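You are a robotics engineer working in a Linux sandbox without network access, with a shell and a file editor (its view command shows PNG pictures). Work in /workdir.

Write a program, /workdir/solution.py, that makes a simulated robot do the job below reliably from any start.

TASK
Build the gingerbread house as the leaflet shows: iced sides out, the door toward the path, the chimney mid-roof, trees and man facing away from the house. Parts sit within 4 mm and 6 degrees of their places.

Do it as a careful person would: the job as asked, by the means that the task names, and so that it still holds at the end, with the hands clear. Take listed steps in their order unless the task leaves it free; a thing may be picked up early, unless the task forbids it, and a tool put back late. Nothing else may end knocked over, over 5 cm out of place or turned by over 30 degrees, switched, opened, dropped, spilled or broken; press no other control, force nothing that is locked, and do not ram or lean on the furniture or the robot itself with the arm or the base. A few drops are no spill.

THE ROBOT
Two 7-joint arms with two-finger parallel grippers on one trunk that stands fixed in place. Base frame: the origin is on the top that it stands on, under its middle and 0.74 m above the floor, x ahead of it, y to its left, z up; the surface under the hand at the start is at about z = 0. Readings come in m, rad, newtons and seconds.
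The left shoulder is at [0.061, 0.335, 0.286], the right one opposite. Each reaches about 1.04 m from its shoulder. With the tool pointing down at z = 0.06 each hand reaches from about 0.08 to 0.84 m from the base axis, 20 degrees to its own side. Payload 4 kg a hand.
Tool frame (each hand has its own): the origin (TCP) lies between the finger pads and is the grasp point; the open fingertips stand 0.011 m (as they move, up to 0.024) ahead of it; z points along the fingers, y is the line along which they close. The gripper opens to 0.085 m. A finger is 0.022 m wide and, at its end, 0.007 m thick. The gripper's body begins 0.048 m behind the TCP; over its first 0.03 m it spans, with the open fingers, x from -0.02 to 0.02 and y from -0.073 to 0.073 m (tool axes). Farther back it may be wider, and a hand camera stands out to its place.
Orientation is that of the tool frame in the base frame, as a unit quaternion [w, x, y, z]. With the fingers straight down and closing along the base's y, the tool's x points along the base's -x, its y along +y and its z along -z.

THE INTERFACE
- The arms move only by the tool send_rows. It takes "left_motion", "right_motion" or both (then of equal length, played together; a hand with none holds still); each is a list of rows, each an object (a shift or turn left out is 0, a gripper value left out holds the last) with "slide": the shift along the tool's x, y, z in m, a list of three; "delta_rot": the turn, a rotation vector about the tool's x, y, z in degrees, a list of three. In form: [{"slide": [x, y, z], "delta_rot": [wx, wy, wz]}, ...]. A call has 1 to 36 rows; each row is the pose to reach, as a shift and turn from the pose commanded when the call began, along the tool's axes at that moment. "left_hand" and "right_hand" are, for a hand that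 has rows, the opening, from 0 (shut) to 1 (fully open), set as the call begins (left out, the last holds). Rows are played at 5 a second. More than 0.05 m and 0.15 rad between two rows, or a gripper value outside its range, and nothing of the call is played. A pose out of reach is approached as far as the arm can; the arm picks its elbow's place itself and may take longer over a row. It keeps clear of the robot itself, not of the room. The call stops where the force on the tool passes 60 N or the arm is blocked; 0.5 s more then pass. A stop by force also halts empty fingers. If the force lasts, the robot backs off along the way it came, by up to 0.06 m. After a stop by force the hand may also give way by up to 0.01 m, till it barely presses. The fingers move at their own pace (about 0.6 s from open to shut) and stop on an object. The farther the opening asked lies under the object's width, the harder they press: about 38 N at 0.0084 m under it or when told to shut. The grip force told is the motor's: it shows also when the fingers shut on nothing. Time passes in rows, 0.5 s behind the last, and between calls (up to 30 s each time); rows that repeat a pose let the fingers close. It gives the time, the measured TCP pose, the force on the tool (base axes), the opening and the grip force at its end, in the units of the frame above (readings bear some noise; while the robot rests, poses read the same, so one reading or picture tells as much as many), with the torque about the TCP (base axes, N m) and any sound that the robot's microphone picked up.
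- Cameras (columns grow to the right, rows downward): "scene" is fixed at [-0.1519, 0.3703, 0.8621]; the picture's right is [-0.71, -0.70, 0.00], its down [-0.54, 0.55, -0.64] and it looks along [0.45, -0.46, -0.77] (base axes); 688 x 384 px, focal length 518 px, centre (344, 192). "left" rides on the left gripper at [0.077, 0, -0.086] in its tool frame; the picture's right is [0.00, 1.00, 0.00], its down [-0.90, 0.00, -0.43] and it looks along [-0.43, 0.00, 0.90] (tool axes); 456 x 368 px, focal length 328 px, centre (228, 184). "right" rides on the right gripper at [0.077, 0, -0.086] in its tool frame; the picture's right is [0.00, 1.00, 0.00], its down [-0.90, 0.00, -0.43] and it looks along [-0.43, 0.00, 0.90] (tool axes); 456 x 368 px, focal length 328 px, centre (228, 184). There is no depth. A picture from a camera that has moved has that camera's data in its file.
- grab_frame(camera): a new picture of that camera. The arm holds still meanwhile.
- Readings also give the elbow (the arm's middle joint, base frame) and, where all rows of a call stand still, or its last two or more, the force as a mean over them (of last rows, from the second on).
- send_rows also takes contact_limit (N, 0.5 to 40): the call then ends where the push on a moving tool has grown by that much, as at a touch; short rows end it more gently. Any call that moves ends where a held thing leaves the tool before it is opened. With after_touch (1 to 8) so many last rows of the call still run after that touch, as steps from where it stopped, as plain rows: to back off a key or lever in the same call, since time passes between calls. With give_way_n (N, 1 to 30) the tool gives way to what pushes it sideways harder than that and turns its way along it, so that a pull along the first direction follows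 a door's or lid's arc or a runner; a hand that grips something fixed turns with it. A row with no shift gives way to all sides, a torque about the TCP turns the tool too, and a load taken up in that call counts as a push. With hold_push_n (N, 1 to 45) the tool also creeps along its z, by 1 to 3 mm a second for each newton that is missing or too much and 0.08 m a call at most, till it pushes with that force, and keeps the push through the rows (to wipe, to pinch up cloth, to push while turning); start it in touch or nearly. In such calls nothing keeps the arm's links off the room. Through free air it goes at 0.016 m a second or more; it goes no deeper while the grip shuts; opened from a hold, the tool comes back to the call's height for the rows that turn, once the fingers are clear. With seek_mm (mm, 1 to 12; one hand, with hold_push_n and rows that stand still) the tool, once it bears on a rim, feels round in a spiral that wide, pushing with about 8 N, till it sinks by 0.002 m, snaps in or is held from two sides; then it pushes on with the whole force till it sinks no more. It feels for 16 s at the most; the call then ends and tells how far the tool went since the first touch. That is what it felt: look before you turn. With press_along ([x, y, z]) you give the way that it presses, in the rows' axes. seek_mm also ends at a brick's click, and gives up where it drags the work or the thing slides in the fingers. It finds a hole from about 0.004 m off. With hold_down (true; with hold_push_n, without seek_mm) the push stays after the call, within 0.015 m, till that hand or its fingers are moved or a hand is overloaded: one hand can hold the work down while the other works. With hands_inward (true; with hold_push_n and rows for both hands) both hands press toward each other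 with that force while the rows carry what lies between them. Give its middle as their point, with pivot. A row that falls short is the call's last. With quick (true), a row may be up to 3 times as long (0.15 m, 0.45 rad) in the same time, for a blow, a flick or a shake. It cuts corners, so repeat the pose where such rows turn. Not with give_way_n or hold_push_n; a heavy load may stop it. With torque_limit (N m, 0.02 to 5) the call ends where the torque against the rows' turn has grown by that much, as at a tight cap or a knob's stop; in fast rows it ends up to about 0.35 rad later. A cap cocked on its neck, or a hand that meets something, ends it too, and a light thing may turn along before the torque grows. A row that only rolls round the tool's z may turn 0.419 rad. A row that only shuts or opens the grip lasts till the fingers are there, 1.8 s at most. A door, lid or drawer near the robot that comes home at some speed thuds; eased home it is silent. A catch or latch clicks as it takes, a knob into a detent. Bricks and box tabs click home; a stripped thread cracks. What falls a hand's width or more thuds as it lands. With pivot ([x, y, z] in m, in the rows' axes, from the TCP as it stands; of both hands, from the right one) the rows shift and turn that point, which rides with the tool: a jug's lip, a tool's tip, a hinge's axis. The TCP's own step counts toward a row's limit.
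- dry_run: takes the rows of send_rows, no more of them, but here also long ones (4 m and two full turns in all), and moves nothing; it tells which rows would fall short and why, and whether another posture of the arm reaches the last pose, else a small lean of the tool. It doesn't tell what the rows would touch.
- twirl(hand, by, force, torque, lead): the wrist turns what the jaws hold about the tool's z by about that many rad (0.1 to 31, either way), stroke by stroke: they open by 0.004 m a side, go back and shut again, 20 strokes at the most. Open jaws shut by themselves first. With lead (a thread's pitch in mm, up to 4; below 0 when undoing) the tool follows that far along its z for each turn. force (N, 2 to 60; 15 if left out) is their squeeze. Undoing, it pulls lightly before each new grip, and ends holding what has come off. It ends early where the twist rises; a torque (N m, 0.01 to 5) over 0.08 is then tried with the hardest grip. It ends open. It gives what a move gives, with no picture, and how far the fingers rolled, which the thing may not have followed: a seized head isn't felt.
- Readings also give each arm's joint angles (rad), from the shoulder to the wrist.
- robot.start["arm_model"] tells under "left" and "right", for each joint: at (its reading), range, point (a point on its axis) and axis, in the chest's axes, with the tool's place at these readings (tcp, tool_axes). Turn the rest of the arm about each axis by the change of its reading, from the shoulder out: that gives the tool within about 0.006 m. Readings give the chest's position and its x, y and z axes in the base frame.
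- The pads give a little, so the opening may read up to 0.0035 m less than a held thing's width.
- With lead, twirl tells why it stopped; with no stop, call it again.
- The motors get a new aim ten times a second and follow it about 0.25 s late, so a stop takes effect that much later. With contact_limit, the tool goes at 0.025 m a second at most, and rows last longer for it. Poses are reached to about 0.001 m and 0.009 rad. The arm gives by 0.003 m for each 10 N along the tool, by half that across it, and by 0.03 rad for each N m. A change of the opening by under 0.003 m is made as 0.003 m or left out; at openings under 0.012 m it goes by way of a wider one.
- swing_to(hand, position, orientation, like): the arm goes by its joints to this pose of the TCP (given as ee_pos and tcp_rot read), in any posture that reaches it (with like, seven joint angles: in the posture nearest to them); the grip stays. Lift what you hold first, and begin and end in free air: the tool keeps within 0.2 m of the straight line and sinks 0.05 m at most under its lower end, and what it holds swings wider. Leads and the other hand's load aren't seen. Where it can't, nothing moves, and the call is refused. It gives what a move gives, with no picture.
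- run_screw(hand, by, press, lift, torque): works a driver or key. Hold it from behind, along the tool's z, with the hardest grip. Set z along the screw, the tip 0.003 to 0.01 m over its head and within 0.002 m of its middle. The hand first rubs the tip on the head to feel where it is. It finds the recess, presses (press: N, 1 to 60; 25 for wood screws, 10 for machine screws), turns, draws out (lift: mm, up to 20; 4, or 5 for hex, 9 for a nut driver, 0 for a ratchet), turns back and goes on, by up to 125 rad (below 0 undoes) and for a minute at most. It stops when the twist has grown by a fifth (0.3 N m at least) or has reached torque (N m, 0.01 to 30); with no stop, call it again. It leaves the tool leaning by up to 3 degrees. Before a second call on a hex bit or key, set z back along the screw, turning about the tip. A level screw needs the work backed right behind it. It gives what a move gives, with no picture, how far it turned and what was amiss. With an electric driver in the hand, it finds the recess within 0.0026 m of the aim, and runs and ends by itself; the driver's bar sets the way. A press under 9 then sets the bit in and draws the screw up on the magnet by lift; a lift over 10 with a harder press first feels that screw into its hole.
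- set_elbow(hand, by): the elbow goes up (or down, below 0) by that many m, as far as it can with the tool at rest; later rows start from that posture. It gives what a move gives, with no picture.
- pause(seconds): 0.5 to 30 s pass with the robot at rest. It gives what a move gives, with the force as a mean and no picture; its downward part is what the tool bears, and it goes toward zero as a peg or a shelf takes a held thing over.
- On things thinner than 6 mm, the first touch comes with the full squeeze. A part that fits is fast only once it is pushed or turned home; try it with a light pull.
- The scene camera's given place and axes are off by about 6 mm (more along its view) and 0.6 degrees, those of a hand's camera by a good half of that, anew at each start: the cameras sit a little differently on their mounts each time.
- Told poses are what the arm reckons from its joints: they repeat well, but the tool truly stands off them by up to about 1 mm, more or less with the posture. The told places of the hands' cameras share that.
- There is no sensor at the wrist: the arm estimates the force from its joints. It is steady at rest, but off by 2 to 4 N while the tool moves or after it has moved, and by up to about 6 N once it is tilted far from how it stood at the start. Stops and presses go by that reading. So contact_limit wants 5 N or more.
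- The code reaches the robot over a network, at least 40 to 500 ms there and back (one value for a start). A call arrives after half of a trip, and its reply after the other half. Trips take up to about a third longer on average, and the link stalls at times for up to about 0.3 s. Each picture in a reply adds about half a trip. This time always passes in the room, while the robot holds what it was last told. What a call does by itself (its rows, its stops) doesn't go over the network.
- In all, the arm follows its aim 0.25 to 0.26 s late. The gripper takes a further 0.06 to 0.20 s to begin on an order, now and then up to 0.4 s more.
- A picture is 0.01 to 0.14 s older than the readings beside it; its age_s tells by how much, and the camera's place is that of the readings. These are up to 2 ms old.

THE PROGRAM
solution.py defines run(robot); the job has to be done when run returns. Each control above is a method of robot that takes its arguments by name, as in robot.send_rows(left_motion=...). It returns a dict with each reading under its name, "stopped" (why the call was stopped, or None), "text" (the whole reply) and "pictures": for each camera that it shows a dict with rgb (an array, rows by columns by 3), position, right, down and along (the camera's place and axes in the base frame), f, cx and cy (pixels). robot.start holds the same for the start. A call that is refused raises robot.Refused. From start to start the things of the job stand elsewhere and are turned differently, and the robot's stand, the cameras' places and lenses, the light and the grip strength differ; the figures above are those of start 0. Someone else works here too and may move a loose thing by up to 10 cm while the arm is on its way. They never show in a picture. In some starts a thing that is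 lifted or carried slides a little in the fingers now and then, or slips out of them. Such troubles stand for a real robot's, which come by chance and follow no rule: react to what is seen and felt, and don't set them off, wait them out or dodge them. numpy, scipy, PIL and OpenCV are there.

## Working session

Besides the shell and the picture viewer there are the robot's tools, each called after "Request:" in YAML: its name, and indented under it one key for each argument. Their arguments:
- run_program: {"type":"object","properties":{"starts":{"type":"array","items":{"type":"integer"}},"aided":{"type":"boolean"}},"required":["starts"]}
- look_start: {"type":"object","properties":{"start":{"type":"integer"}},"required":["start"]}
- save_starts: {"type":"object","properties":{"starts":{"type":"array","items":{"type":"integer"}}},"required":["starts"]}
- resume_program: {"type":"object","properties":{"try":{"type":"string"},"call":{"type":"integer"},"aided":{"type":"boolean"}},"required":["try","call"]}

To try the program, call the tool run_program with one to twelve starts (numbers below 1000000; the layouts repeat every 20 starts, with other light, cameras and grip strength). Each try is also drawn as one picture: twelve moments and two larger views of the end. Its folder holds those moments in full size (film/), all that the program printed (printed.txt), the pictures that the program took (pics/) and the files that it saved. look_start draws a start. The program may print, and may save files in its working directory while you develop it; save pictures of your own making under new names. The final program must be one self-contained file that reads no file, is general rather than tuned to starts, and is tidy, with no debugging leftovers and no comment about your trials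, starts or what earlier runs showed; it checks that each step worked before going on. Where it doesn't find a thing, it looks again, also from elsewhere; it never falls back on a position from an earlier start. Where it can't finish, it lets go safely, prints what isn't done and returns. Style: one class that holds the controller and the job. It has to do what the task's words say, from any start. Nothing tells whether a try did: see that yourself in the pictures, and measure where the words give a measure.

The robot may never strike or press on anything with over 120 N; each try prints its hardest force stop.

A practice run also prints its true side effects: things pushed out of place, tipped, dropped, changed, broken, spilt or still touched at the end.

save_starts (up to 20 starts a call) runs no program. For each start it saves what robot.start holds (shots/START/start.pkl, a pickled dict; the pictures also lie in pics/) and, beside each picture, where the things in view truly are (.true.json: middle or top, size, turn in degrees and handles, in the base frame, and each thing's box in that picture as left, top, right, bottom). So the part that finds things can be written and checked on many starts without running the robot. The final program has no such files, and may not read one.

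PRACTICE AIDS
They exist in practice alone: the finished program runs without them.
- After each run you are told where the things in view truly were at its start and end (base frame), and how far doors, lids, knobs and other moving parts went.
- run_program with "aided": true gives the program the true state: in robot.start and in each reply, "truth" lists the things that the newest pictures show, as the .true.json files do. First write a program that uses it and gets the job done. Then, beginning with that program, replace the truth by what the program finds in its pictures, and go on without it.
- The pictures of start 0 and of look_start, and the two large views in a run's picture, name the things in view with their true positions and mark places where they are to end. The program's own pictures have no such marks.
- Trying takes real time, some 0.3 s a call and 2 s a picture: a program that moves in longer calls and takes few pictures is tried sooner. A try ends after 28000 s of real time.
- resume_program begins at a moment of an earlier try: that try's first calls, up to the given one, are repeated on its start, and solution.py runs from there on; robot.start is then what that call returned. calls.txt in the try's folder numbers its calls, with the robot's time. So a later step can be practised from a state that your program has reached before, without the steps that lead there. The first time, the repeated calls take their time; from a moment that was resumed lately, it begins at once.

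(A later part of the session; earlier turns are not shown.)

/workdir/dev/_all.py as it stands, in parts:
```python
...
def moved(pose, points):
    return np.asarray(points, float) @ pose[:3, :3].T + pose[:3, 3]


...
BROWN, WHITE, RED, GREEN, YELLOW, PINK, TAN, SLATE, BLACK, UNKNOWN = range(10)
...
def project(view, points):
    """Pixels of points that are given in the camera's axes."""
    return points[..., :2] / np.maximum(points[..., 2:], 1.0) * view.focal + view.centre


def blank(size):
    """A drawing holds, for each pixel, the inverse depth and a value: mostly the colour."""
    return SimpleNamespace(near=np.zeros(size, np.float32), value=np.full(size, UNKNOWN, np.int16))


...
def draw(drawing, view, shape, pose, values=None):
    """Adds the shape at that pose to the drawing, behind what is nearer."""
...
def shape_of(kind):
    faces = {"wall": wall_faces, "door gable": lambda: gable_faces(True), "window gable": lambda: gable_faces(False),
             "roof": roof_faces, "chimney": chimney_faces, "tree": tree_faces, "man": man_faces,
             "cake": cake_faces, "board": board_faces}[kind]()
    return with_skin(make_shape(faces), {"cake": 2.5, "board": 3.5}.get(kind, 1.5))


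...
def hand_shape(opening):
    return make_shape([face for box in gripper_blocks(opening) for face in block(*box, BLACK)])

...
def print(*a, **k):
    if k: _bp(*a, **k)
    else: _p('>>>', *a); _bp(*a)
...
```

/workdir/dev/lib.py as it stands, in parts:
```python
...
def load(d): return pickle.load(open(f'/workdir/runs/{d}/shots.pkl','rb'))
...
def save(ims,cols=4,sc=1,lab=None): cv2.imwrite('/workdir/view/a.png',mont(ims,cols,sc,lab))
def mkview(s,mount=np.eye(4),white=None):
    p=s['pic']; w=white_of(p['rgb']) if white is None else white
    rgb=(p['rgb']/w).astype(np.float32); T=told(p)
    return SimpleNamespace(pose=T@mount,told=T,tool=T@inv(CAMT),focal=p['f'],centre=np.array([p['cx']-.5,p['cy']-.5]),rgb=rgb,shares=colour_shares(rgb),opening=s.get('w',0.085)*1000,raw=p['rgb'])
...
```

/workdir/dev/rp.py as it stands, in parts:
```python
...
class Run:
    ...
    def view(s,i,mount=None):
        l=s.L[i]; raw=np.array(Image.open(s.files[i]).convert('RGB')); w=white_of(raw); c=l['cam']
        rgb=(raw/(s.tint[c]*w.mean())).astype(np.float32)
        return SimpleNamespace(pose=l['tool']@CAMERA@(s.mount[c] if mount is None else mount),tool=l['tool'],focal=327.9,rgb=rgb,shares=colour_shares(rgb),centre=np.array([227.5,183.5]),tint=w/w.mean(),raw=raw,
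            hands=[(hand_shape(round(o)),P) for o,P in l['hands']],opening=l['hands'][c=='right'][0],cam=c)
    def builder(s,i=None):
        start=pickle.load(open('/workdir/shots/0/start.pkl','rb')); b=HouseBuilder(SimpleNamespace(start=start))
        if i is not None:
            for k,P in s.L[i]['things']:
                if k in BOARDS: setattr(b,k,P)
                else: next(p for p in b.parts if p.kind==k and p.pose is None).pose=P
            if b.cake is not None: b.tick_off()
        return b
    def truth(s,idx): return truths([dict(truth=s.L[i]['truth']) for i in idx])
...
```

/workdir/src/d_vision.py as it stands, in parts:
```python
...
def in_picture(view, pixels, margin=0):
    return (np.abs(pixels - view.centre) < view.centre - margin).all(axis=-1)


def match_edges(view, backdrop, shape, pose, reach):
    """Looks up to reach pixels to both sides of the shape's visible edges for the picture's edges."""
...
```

View /workdir/view/a.png

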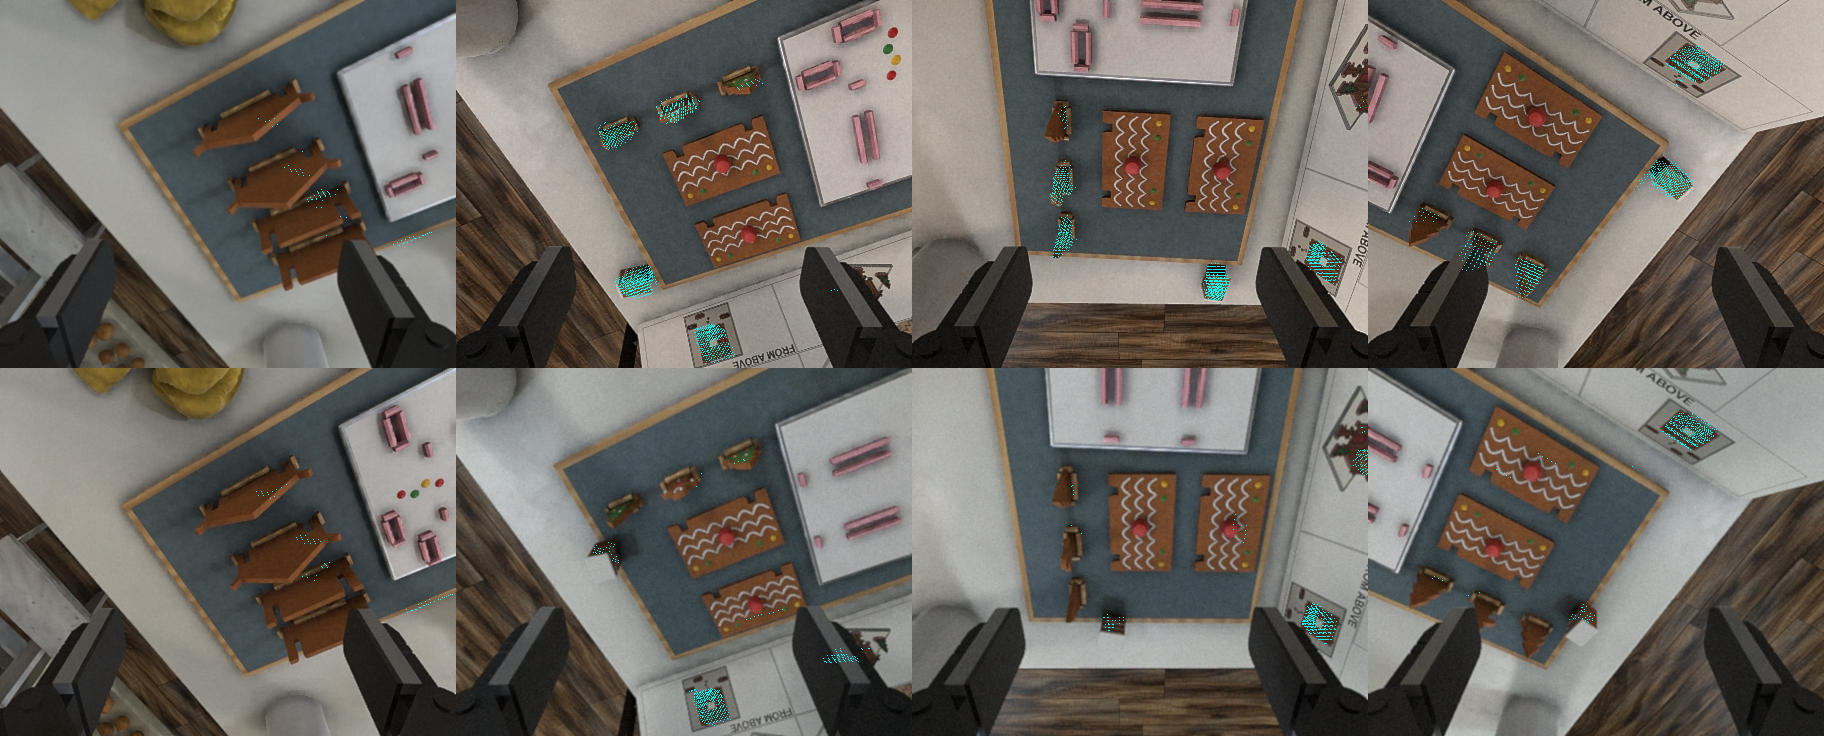

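```bash
cd /workdir && cat > dev/t18.py <<'E'
from dev.rp import *
out=[]
for n in('016_start42','016_start32','016_start38'):
    r=Run(n); P=dict(r.truth(range(13)))['chimney']; b=r.builder(13)
    for i in (9,10,11,12):
        v=r.view(i); c=project(v,moved(inv(v.pose)@P,shape_of('chimney').middle)).astype(int)
        if not in_picture(v,c,10): continue
        d=draw(blank((368,456)),v,shape_of('chimney'),P); m=cv2.erode(np.uint8(d.value==BROWN),np.ones((3,3)))>0
        print(n,i,np.median(v.raw[m],0),np.median(v.rgb[m],0),v.shares[:,m].mean(1))
        cr=lambda im: cv2.resize(cv2.getRectSubPix(im,(70,70),tuple(map(float,c))),None,fx=3,fy=3,interpolation=0)
        out+=[cr((255*(bgr(v)/255)**.6).astype(np.uint8)),cr(PAL[v.shares.argmax(0)])]
save(out,8)
E
python -m dev.t18
```

```text
016_start42 10 [49. 30. 17.] [0.29 0.17 0.1 ] [0.73 0.08 0.01 0.01 0.01 0.05 0.11 0.   0.   0.  ]
016_start42 11 [44. 28. 18.] [0.25 0.16 0.1 ] [0.58 0.01 0.02 0.01 0.01 0.1  0.28 0.   0.   0.  ]
016_start42 12 [81. 51. 30.] [0.45 0.28 0.16] [0.82 0.01 0.01 0.   0.01 0.03 0.12 0.   0.   0.  ]
016_start32 10 [40. 23. 11.] [0.22 0.12 0.06] [0.84 0.02 0.01 0.   0.04 0.03 0.05 0.   0.01 0.  ]
016_start32 11 [39. 23. 10.] [0.22 0.13 0.06] [0.74 0.07 0.01 0.   0.05 0.03 0.06 0.01 0.03 0.  ]
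016_start32 12 [54. 33. 21.] [0.28 0.17 0.11] [0.75 0.   0.01 0.01 0.01 0.04 0.19 0.   0.   0.  ]
016_start38 10 [39. 23. 12.] [0.21 0.12 0.06] [0.94 0.   0.   0.   0.01 0.02 0.03 0.   0.   0.  ]
016_start38 11 [36. 21. 11.] [0.22 0.12 0.06] [0.89 0.   0.01 0.   0.03 0.03 0.04 0.   0.   0.  ]
016_start38 12 [47. 32. 22.] [0.29 0.19 0.13] [0.68 0.01 0.01 0.01 0.01 0.06 0.22 0.   0.   0.  ]
```

View /workdir/view/a.png

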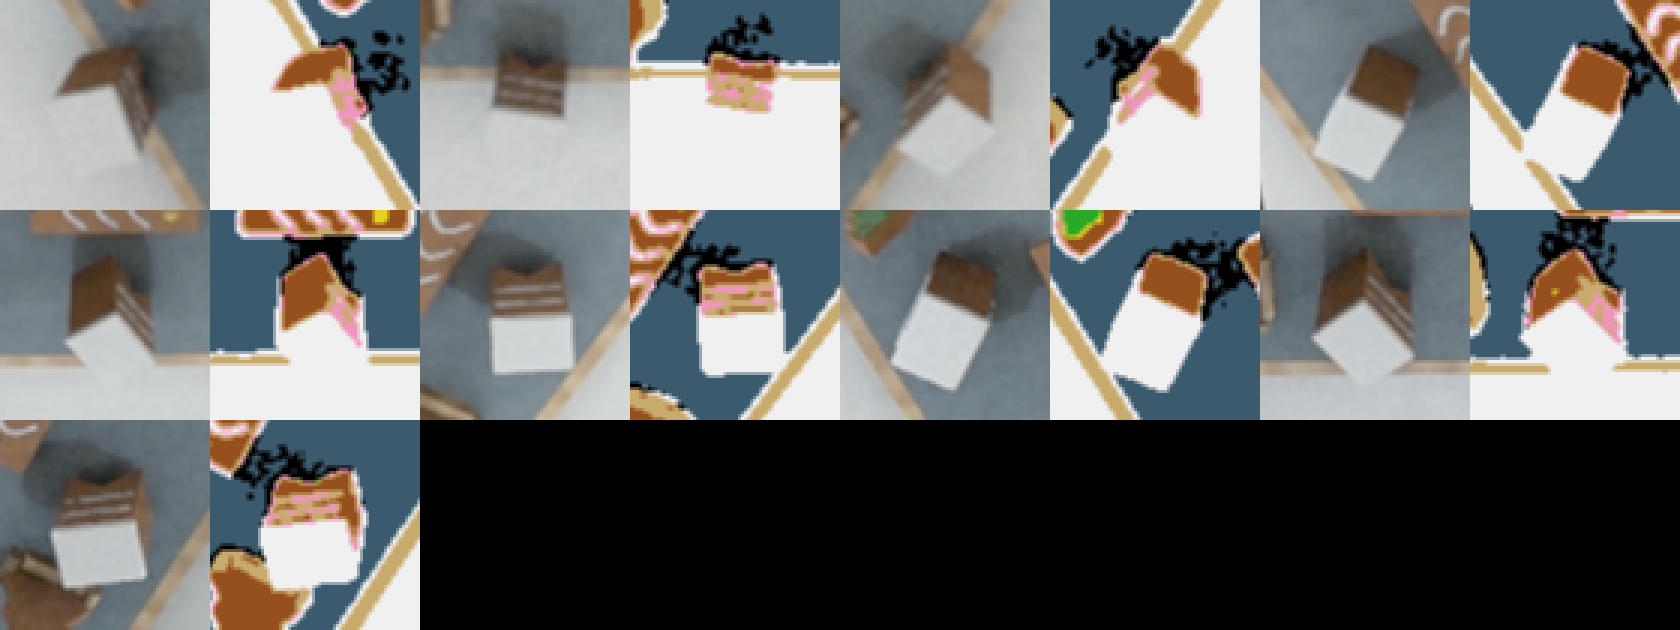

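```bash
cd /workdir && cat > dev/t19.py <<'E'
from dev.rp import *
out=[]
for run in ('015_start0','014_start0'):
  S=load(run)
  print([(i,s['tag'],s['cam']) for i,s in enumerate(S)])
S=load('015_start0')
for i in (2,4):
    s=S[i]; v=mkview(s); P=s['other'].copy(); P[:3,3]*=1000
    im=cv2.resize((255*(v.raw[...,::-1]/255)**.45).astype(np.uint8),None,fx=2,fy=2,interpolation=cv2.INTER_CUBIC)
    sh=hand_shape(6 if i==2 else 23); m=match_edges(v,blank((368,456)),sh,P,2) 
    for p in project(v,moved(inv(v.pose)@P,sh.edge_points[::2])): cv2.circle(im,tuple(np.rint(p*2).astype(int)),0,(0,255,0),-1)
    out.append(im)
save(out,2)
E
python -m dev.t19
```

```text
[(0, 's', 'left'), (1, 's', 'left'), (2, 'tree', 'right'), (3, 'man', 'right'), (4, 'chimney', 'right'), (5, 'wall', 'right'), (6, 'door', 'right'), (7, 'window', 'right')]
[(0, '90 6', 'right'), (1, '270 85', 'right'), (2, '270 45', 'right'), (3, '270 20', 'right'), (4, '270 6', 'right'), (5, '180 6', 'right'), (6, '180 85', 'right'), (7, 'own 85', 'left'), (8, 'own 60', 'left'), (9, 'own 40', 'left'), (10, 'own 26', 'left'), (11, 'own 16', 'left'), (12, 'own 6', 'left'), (13, 'own 0', 'left'), (14, 'far', 'right')]
```

View /workdir/view/a.png

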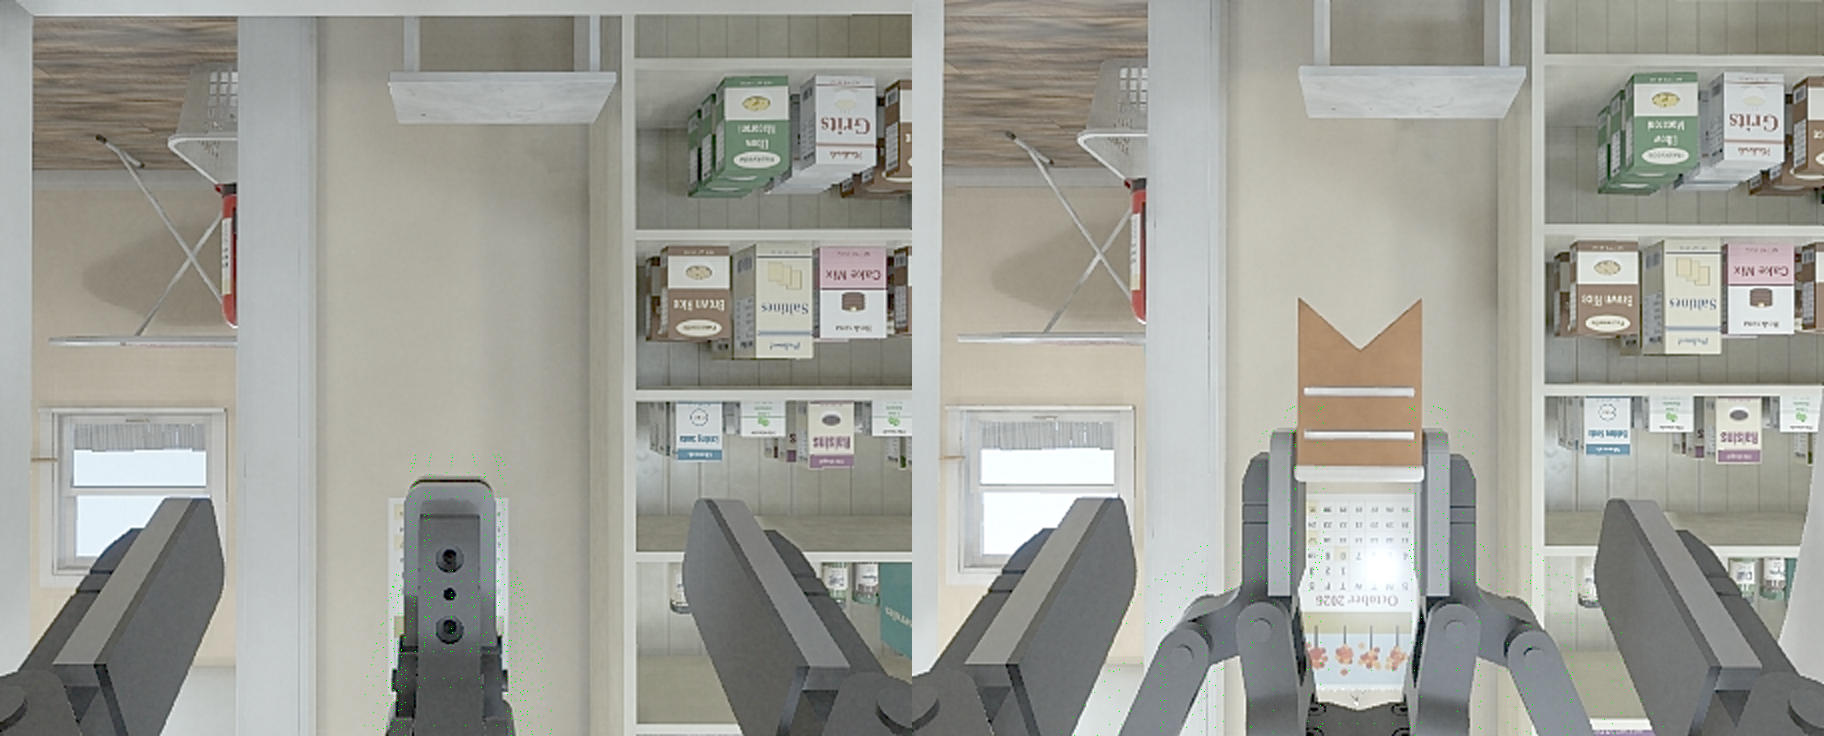

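```bash
cd /workdir && ls && wc -l src/*.py && cat src/a_geometry.py src/b_shapes.py
```

```text
__pycache__
build.sh
dev
lg
pics
runs
shots
solution.py
src
start0
view
   79 src/a_geometry.py
  195 src/b_shapes.py
   86 src/c_render.py
  269 src/d_vision.py
  115 src/e_arms.py
  616 src/f_job.py
 1360 total
"""Builds the gingerbread house of the leaflet with two arms and their hand cameras.

The parts are found by fitting their shapes to pictures, taken with a light grip, measured
again in the hand and set into their slots under a force limit. Lengths are in mm, angles in
degrees, and a pose is a 4 x 4 matrix. A part's frame has its origin in the middle of its
lower edge, x along that edge, z up and the iced side toward -y. The cake board's frame lies
in the middle of its top, with the path toward -y.
"""
from functools import lru_cache
from itertools import permutations, product
from types import SimpleNamespace

import cv2
import numpy as np
from numpy.linalg import inv, norm
from scipy.spatial import cKDTree
from scipy.spatial.transform import Rotation

# ---------------------------------------------------------------- poses


def frame(rotation=None, origin=(0, 0, 0)):
    pose = np.eye(4)
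    if rotation is not None:
        pose[:3, :3] = rotation
    pose[:3, 3] = origin
    return pose


def shift(x=0.0, y=0.0, z=0.0):
    return frame(None, (x, y, z))


def turn(x=0.0, y=0.0, z=0.0):
    """The pose turned by the rotation vector (x, y, z)."""
    return frame(Rotation.from_rotvec((x, y, z), degrees=True).as_matrix())


def nudge(step):
    """The pose of six numbers: a shift and a rotation vector."""
    return shift(*step[:3]) @ turn(*step[3:])


def offset(pose, other):
    """The six numbers that lead from pose to other, in the axes of pose."""
    change = inv(pose) @ other
    return np.r_[change[:3, 3], Rotation.from_matrix(change[:3, :3]).as_rotvec(degrees=True)]


def moved(pose, points):
    return np.asarray(points, float) @ pose[:3, :3].T + pose[:3, 3]


def between(pose, other, length, angle=6.0):
    """Poses along the straight way to other, at most length and angle apart."""
    step = offset(pose, other)
    count = int(max(norm(step[:3]) / length, norm(step[3:]) / angle)) + 1
    return [pose @ nudge(step * (i + 1) / count) for i in range(count)]


def paced(path, length, angle):
    """Poses along the path after its first, at most length and angle apart."""
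    steps = np.array([offset(pose, other) for pose, other in zip(path, path[1:])])
    sizes = np.maximum(norm(steps[:, :3], axis=1) / length, norm(steps[:, 3:], axis=1) / angle) + 1e-6
    marks = np.r_[0, sizes.cumsum()]
    places = np.interp(np.linspace(0, marks[-1], int(marks[-1]) + 2)[1:-1], marks, np.arange(len(path)))
    return [path[int(place)] @ nudge(steps[int(place)] * (place % 1)) for place in places] + [path[-1]]


def levelled(pose, height):
    return shift(*pose[:2, 3], height) @ turn(z=np.degrees(np.arctan2(pose[1, 0], pose[0, 0])))


def unit(vector):
    return vector / norm(vector)


DOWN = turn(y=180)

# ---------------------------------------------------------------- shapes

BROWN, WHITE, RED, GREEN, YELLOW, PINK, TAN, SLATE, BLACK, UNKNOWN = range(10)


def loft(rings, colour):
    """The faces of a solid whose cross-sections are rings, each anticlockwise seen from the first."""
    rings = np.array(rings, float)
    sides = [np.array([a[i], b[i], b[i + 1], a[i + 1]])
             for a, b in zip(rings, rings[1:]) for i in range(-1, len(a) - 1)]
    return [(corners, colour) for corners in [rings[0], rings[-1][::-1]] + sides]


def at_depth(outline, y):
    return np.insert(np.array(outline, float), 1, y, axis=1)


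def prism(outline, colour=BROWN, front=-3.0, back=3.0):
    return loft([at_depth(outline, front), at_depth(outline, back)], colour)


def mirrored(half):
    return list(half) + [(-x, z) for x, z in half[::-1] if x]


def rectangle(x0, x1, z0, z1):
    return [(x0, z0), (x1, z0), (x1, z1), (x0, z1)]


def arc(x, z, radius, start=0.0, end=330.0, count=12):
    angles = np.radians(np.linspace(start, end, count))
    return list(np.c_[x + radius * np.cos(angles), z + radius * np.sin(angles)])


def block(x0, x1, y0, y1, z0, z1, colour):
    return prism(rectangle(x0, x1, z0, z1), colour, y0, y1)


def icing(outline, colour, y=-3.5):
    return [(at_depth(outline, y), colour)]


def piping(line, width=1.9):
    """A white line of icing through these points."""
    line = np.array(line, float)
    side = np.gradient(line, axis=0) @ [[0, -1], [1, 0]]
    side *= width / 2 / norm(side, axis=1, keepdims=True)
    return icing(np.r_[line + side, (line - side)[::-1]], WHITE)


def candy(x, z, radius, colour, y=-3.0):
    return loft([at_depth(arc(x, z, radius * r), y - radius * h) for r, h in ((.5, .6), (.9, .3), (1, 0))], colour)


def placed(pose, faces):
    return [(moved(pose, corners), colour) for corners, colour in faces]


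def window(x, z, half):
    panes = [icing(rectangle(x + a, x + a + half - 2, z + b, z + b + half - 2), YELLOW, -4.0)[0]
             for a, b in product((1 - half, 1), repeat=2)]
    return icing(rectangle(x - half - 1, x + half + 1, z - half - 1, z + half + 1), WHITE) + panes


def wall_faces():
    faces = prism(mirrored([(54.8, 0), (54.8, 62.4), (45.6, 62.4), (43.6, 58.4), (43.6, 31.3),
                            (36.4, 31.3), (36.4, 58.4), (34.4, 62.4)]))
    for x in range(-24, 25, 12):
        faces += candy(x, 17.3, 2.3, GREEN if x % 24 else RED)
    return faces + window(-16, 35.3, 9.8) + window(16, 35.3, 9.8)


def gable_faces(door):
    faces = prism(mirrored([(32.3, 0), (34.3, 4), (34.3, 32.5), (41.6, 32.5), (41.6, 4), (43.6, 0), (49.7, 0),
                            (49.7, 52), (59.9, 63.9), (56.6, 67.5), (53, 65.3), (47.8, 59.5), (0, 99.6)]))
    faces += piping([(39, 59), (0, 89)], 3) + piping([(0, 89), (-39, 59)], 3)
    if not door:
        return faces + window(0, 45.3, 13.6)
    return (faces + icing([(-13.7, 10), (13.7, 10)] + arc(0, 36, 13.7, 0, 180, 7), WHITE)
            + icing([(-11.7, 10), (11.7, 10)] + arc(0, 36, 11.7, 0, 180, 7), RED, -4.0)
            + icing(arc(0, 68.5, 8.3), GREEN) + icing(arc(0, 68.5, 5.4), BROWN, -4.0))


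def roof_faces():
    faces = prism(mirrored([(33.5, 0.3), (35, 4), (35, 10.7), (44.7, 10.7), (44.7, 4), (46.2, 0.3),
                            (57.5, 0.3), (57.5, 71.7)]))
    faces += loft([at_depth(arc(0, 34, r), y) for r, y in ((7.1, -16.6), (9.4, -12.5), (9.8, -3))], RED)
    for side in (-1, 1):
        faces += candy(32 * side, 60, 3.3, GREEN) + candy(48 * side, 60, 3.3, YELLOW)
    along = np.linspace(0, 1, 7)
    for z, x in product((23, 37, 51), range(-54, 54, 18)):
        faces += piping(np.c_[x + 18 * along, z - 8.3 * np.sin(np.pi * along)])
    return faces


def chimney_faces():
    faces = prism(mirrored([(0, 12.3), (14.7, 0), (14.7, 39.5)]), BROWN, -11.9, 11.9)
    stripes = [icing(rectangle(-13, 13, z - 1.3, z + 1.3), WHITE, -12.4)[0] for z in (21.3, 31.3)]
    return faces + stripes + placed(turn(z=180), stripes) + block(-15.3, 15.3, -12.5, 12.5, 39.5, 42.3, WHITE)


def tree_faces():
    return (prism(mirrored([(14, 0), (14, 12), (19.7, 12), (10.4, 30), (15.6, 30), (6, 46), (10.5, 46), (0, 65.3)]))
            + icing(mirrored([(17.5, 13.5), (8.6, 31.2), (13.4, 31.8), (4.6, 47), (8.8, 47.5), (0, 62.5)]), GREEN))


def man_faces():
    faces = prism(mirrored([(14, 0), (14, 12), (13, 16), (7.9, 28.4), (7.9, 34), (16.5, 33.3), (19.4, 36.6), (17.5, 41),
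                            (5.2, 44.6), *arc(0, 51.7, 8.3, -30, 60, 4), (0, 60)]))
    for z in (26.8, 32.8, 38.8):
        faces += candy(0, z, 1.9, RED)
    for line in ([(0, 12.6), (0, 21)], [(14.4, 34.7), (14.4, 40.6)], [(-14.4, 34.7), (-14.4, 40.6)],
                 [(-4, 50), (0, 48), (4, 50)]):
        faces += piping(line)
    return faces


def slot_faces(pose, length, stop, colour):
    """Two rails of that length for a plate to stand between, with a stop at either end."""
    def rail(near, half):
        return prism([(near, 0), (near + 5.8, 0), (near + 5.8, 6), (near + 2.9, 8.6), (near, 6)], colour, -half, half)

    half = placed(turn(z=90), rail(3.75, length / 2)) + rail(stop, 7)
    return placed(pose, half + placed(turn(z=180), half))


SLOTS = {"wall": [shift(38, 30) @ turn(z=90), shift(-38, 30) @ turn(z=-90)],
         "tree": [shift(-72, -52), shift(72, -52)], "man": [shift(30, -82)]}
PATH = {RED: [(3, -24), (-3, -63)], YELLOW: [(-3, -37)], GREEN: [(3, -50)]}


def cake_faces():
    edge = ((97.5, 0), (99.5, 2), (99.5, 8), (97.5, 10))
    faces = placed(turn(x=-90), loft([at_depth(rectangle(-h, h, -h, h), y) for h, y in edge], WHITE))
    for kind, slots in SLOTS.items():
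        for slot in slots:
            faces += slot_faces(slot, *((56, 55.8) if kind == "wall" else (28, 14.9)), PINK)
    for colour, spots in PATH.items():
        for x, y in spots:
            faces += placed(turn(x=-90), candy(x, y, 4.8, colour, 0))
    return faces


RACKS = [(-95, 190, 56, 55.8), (-35, 190, 56, 55.8), (30, 195, 56, 50.8), (100, 195, 56, 50.8),
         (-80, -145, 28, 14.9), (-80, -212, 28, 14.9), (-80, -280, 28, 14.9)]


def board_faces():
    faces = block(-149, 149, -329, 329, -12, 0, TAN)
    faces += placed(turn(x=-90), icing(rectangle(-142, 142, -322, 322), SLATE, -0.2))
    for x, y, length, stop in RACKS:
        faces += slot_faces(shift(x, y) @ turn(z=90), length, stop, TAN)
    return faces


def make_shape(faces):
    """Faces with their normals, and points along their edges with the two normals that meet there."""
    normals = np.array([np.cross(corners, np.roll(corners, -1, axis=0)).sum(axis=0) for corners, _ in faces])
    normals /= norm(normals, axis=1, keepdims=True)
    edges = {}
    for (corners, _), normal in zip(faces, normals):
        for ends in zip(corners, np.roll(corners, -1, axis=0)):
            edges.setdefault(frozenset(tuple(end.round(2)) for end in ends), list(ends)).append(normal)
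    marks = []
    for a, b, *meeting in edges.values():
        count = int(np.ceil(norm(b - a) / 3))
        marks += [(a + (b - a) * (i + 0.5) / count, (b - a) / norm(b - a), meeting[0], meeting[-1],
                   np.full(3, norm(b - a) / count)) for i in range(count)]
    marks = np.array(marks)
    corners = np.concatenate([corners for corners, _ in faces])
    return SimpleNamespace(faces=faces, normals=normals, colours=np.array([colour for _, colour in faces]),
                           corners=corners, first=np.cumsum([0] + [len(c) for c, _ in faces]),
                           middle=(corners.min(axis=0) + corners.max(axis=0)) / 2, edge_points=marks[:, 0],
                           edge_ways=marks[:, 1], edge_normals=marks[:, 2:4], edge_lengths=marks[:, 4, 0])


def gripper_blocks(opening):
    """The hand as boxes in the tool frame, rows of (x0, x1, y0, y1, z0, z1); the pads come first."""
    a = opening / 2
    tip = fingertip(opening)
    elbow = np.array([np.interp(opening, (6, 45, 85), y) for y in ((65, 70, 73), (-68, -78, -90))])
    knee = np.array([a + 33, tip - 47])
    finger = [(-11, 11, a, a + 7.5, tip - 38, tip), (-7.5, 7.5, a + 7, a + 14, tip - 40, tip - 6),
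              (-18, 18, a + 1, a + 20, -75, tip - 38)]
    for start, end in ((np.array([a + 14, tip - 39]), knee), (knee, (knee + elbow) / 2), ((knee + elbow) / 2, elbow)):
        finger.append((-18, 18, start[0], end[0] + 1, -100, start[1]))
    both = [box for x0, x1, y0, y1, z0, z1 in finger for box in ((x0, x1, y0, y1, z0, z1), (x0, x1, -y1, -y0, z0, z1))]
    return np.array(both + [(-20, 20, -42, 42, -100, -50), (-38, 38, -38, 38, -140, -100), (-56, -30, -16, 16, -124, -84),
                            (30, 100, -13, 13, -125, -84), (-46, 75, -46, 46, -170, -138), (-46, 46, -46, 46, -330, -170)])


def fingertip(opening):
    """How far the fingertips stand ahead of the grasp point."""
    return np.sqrt(57.2 ** 2 - (opening / 2 - 4.9) ** 2) - 32.7
```

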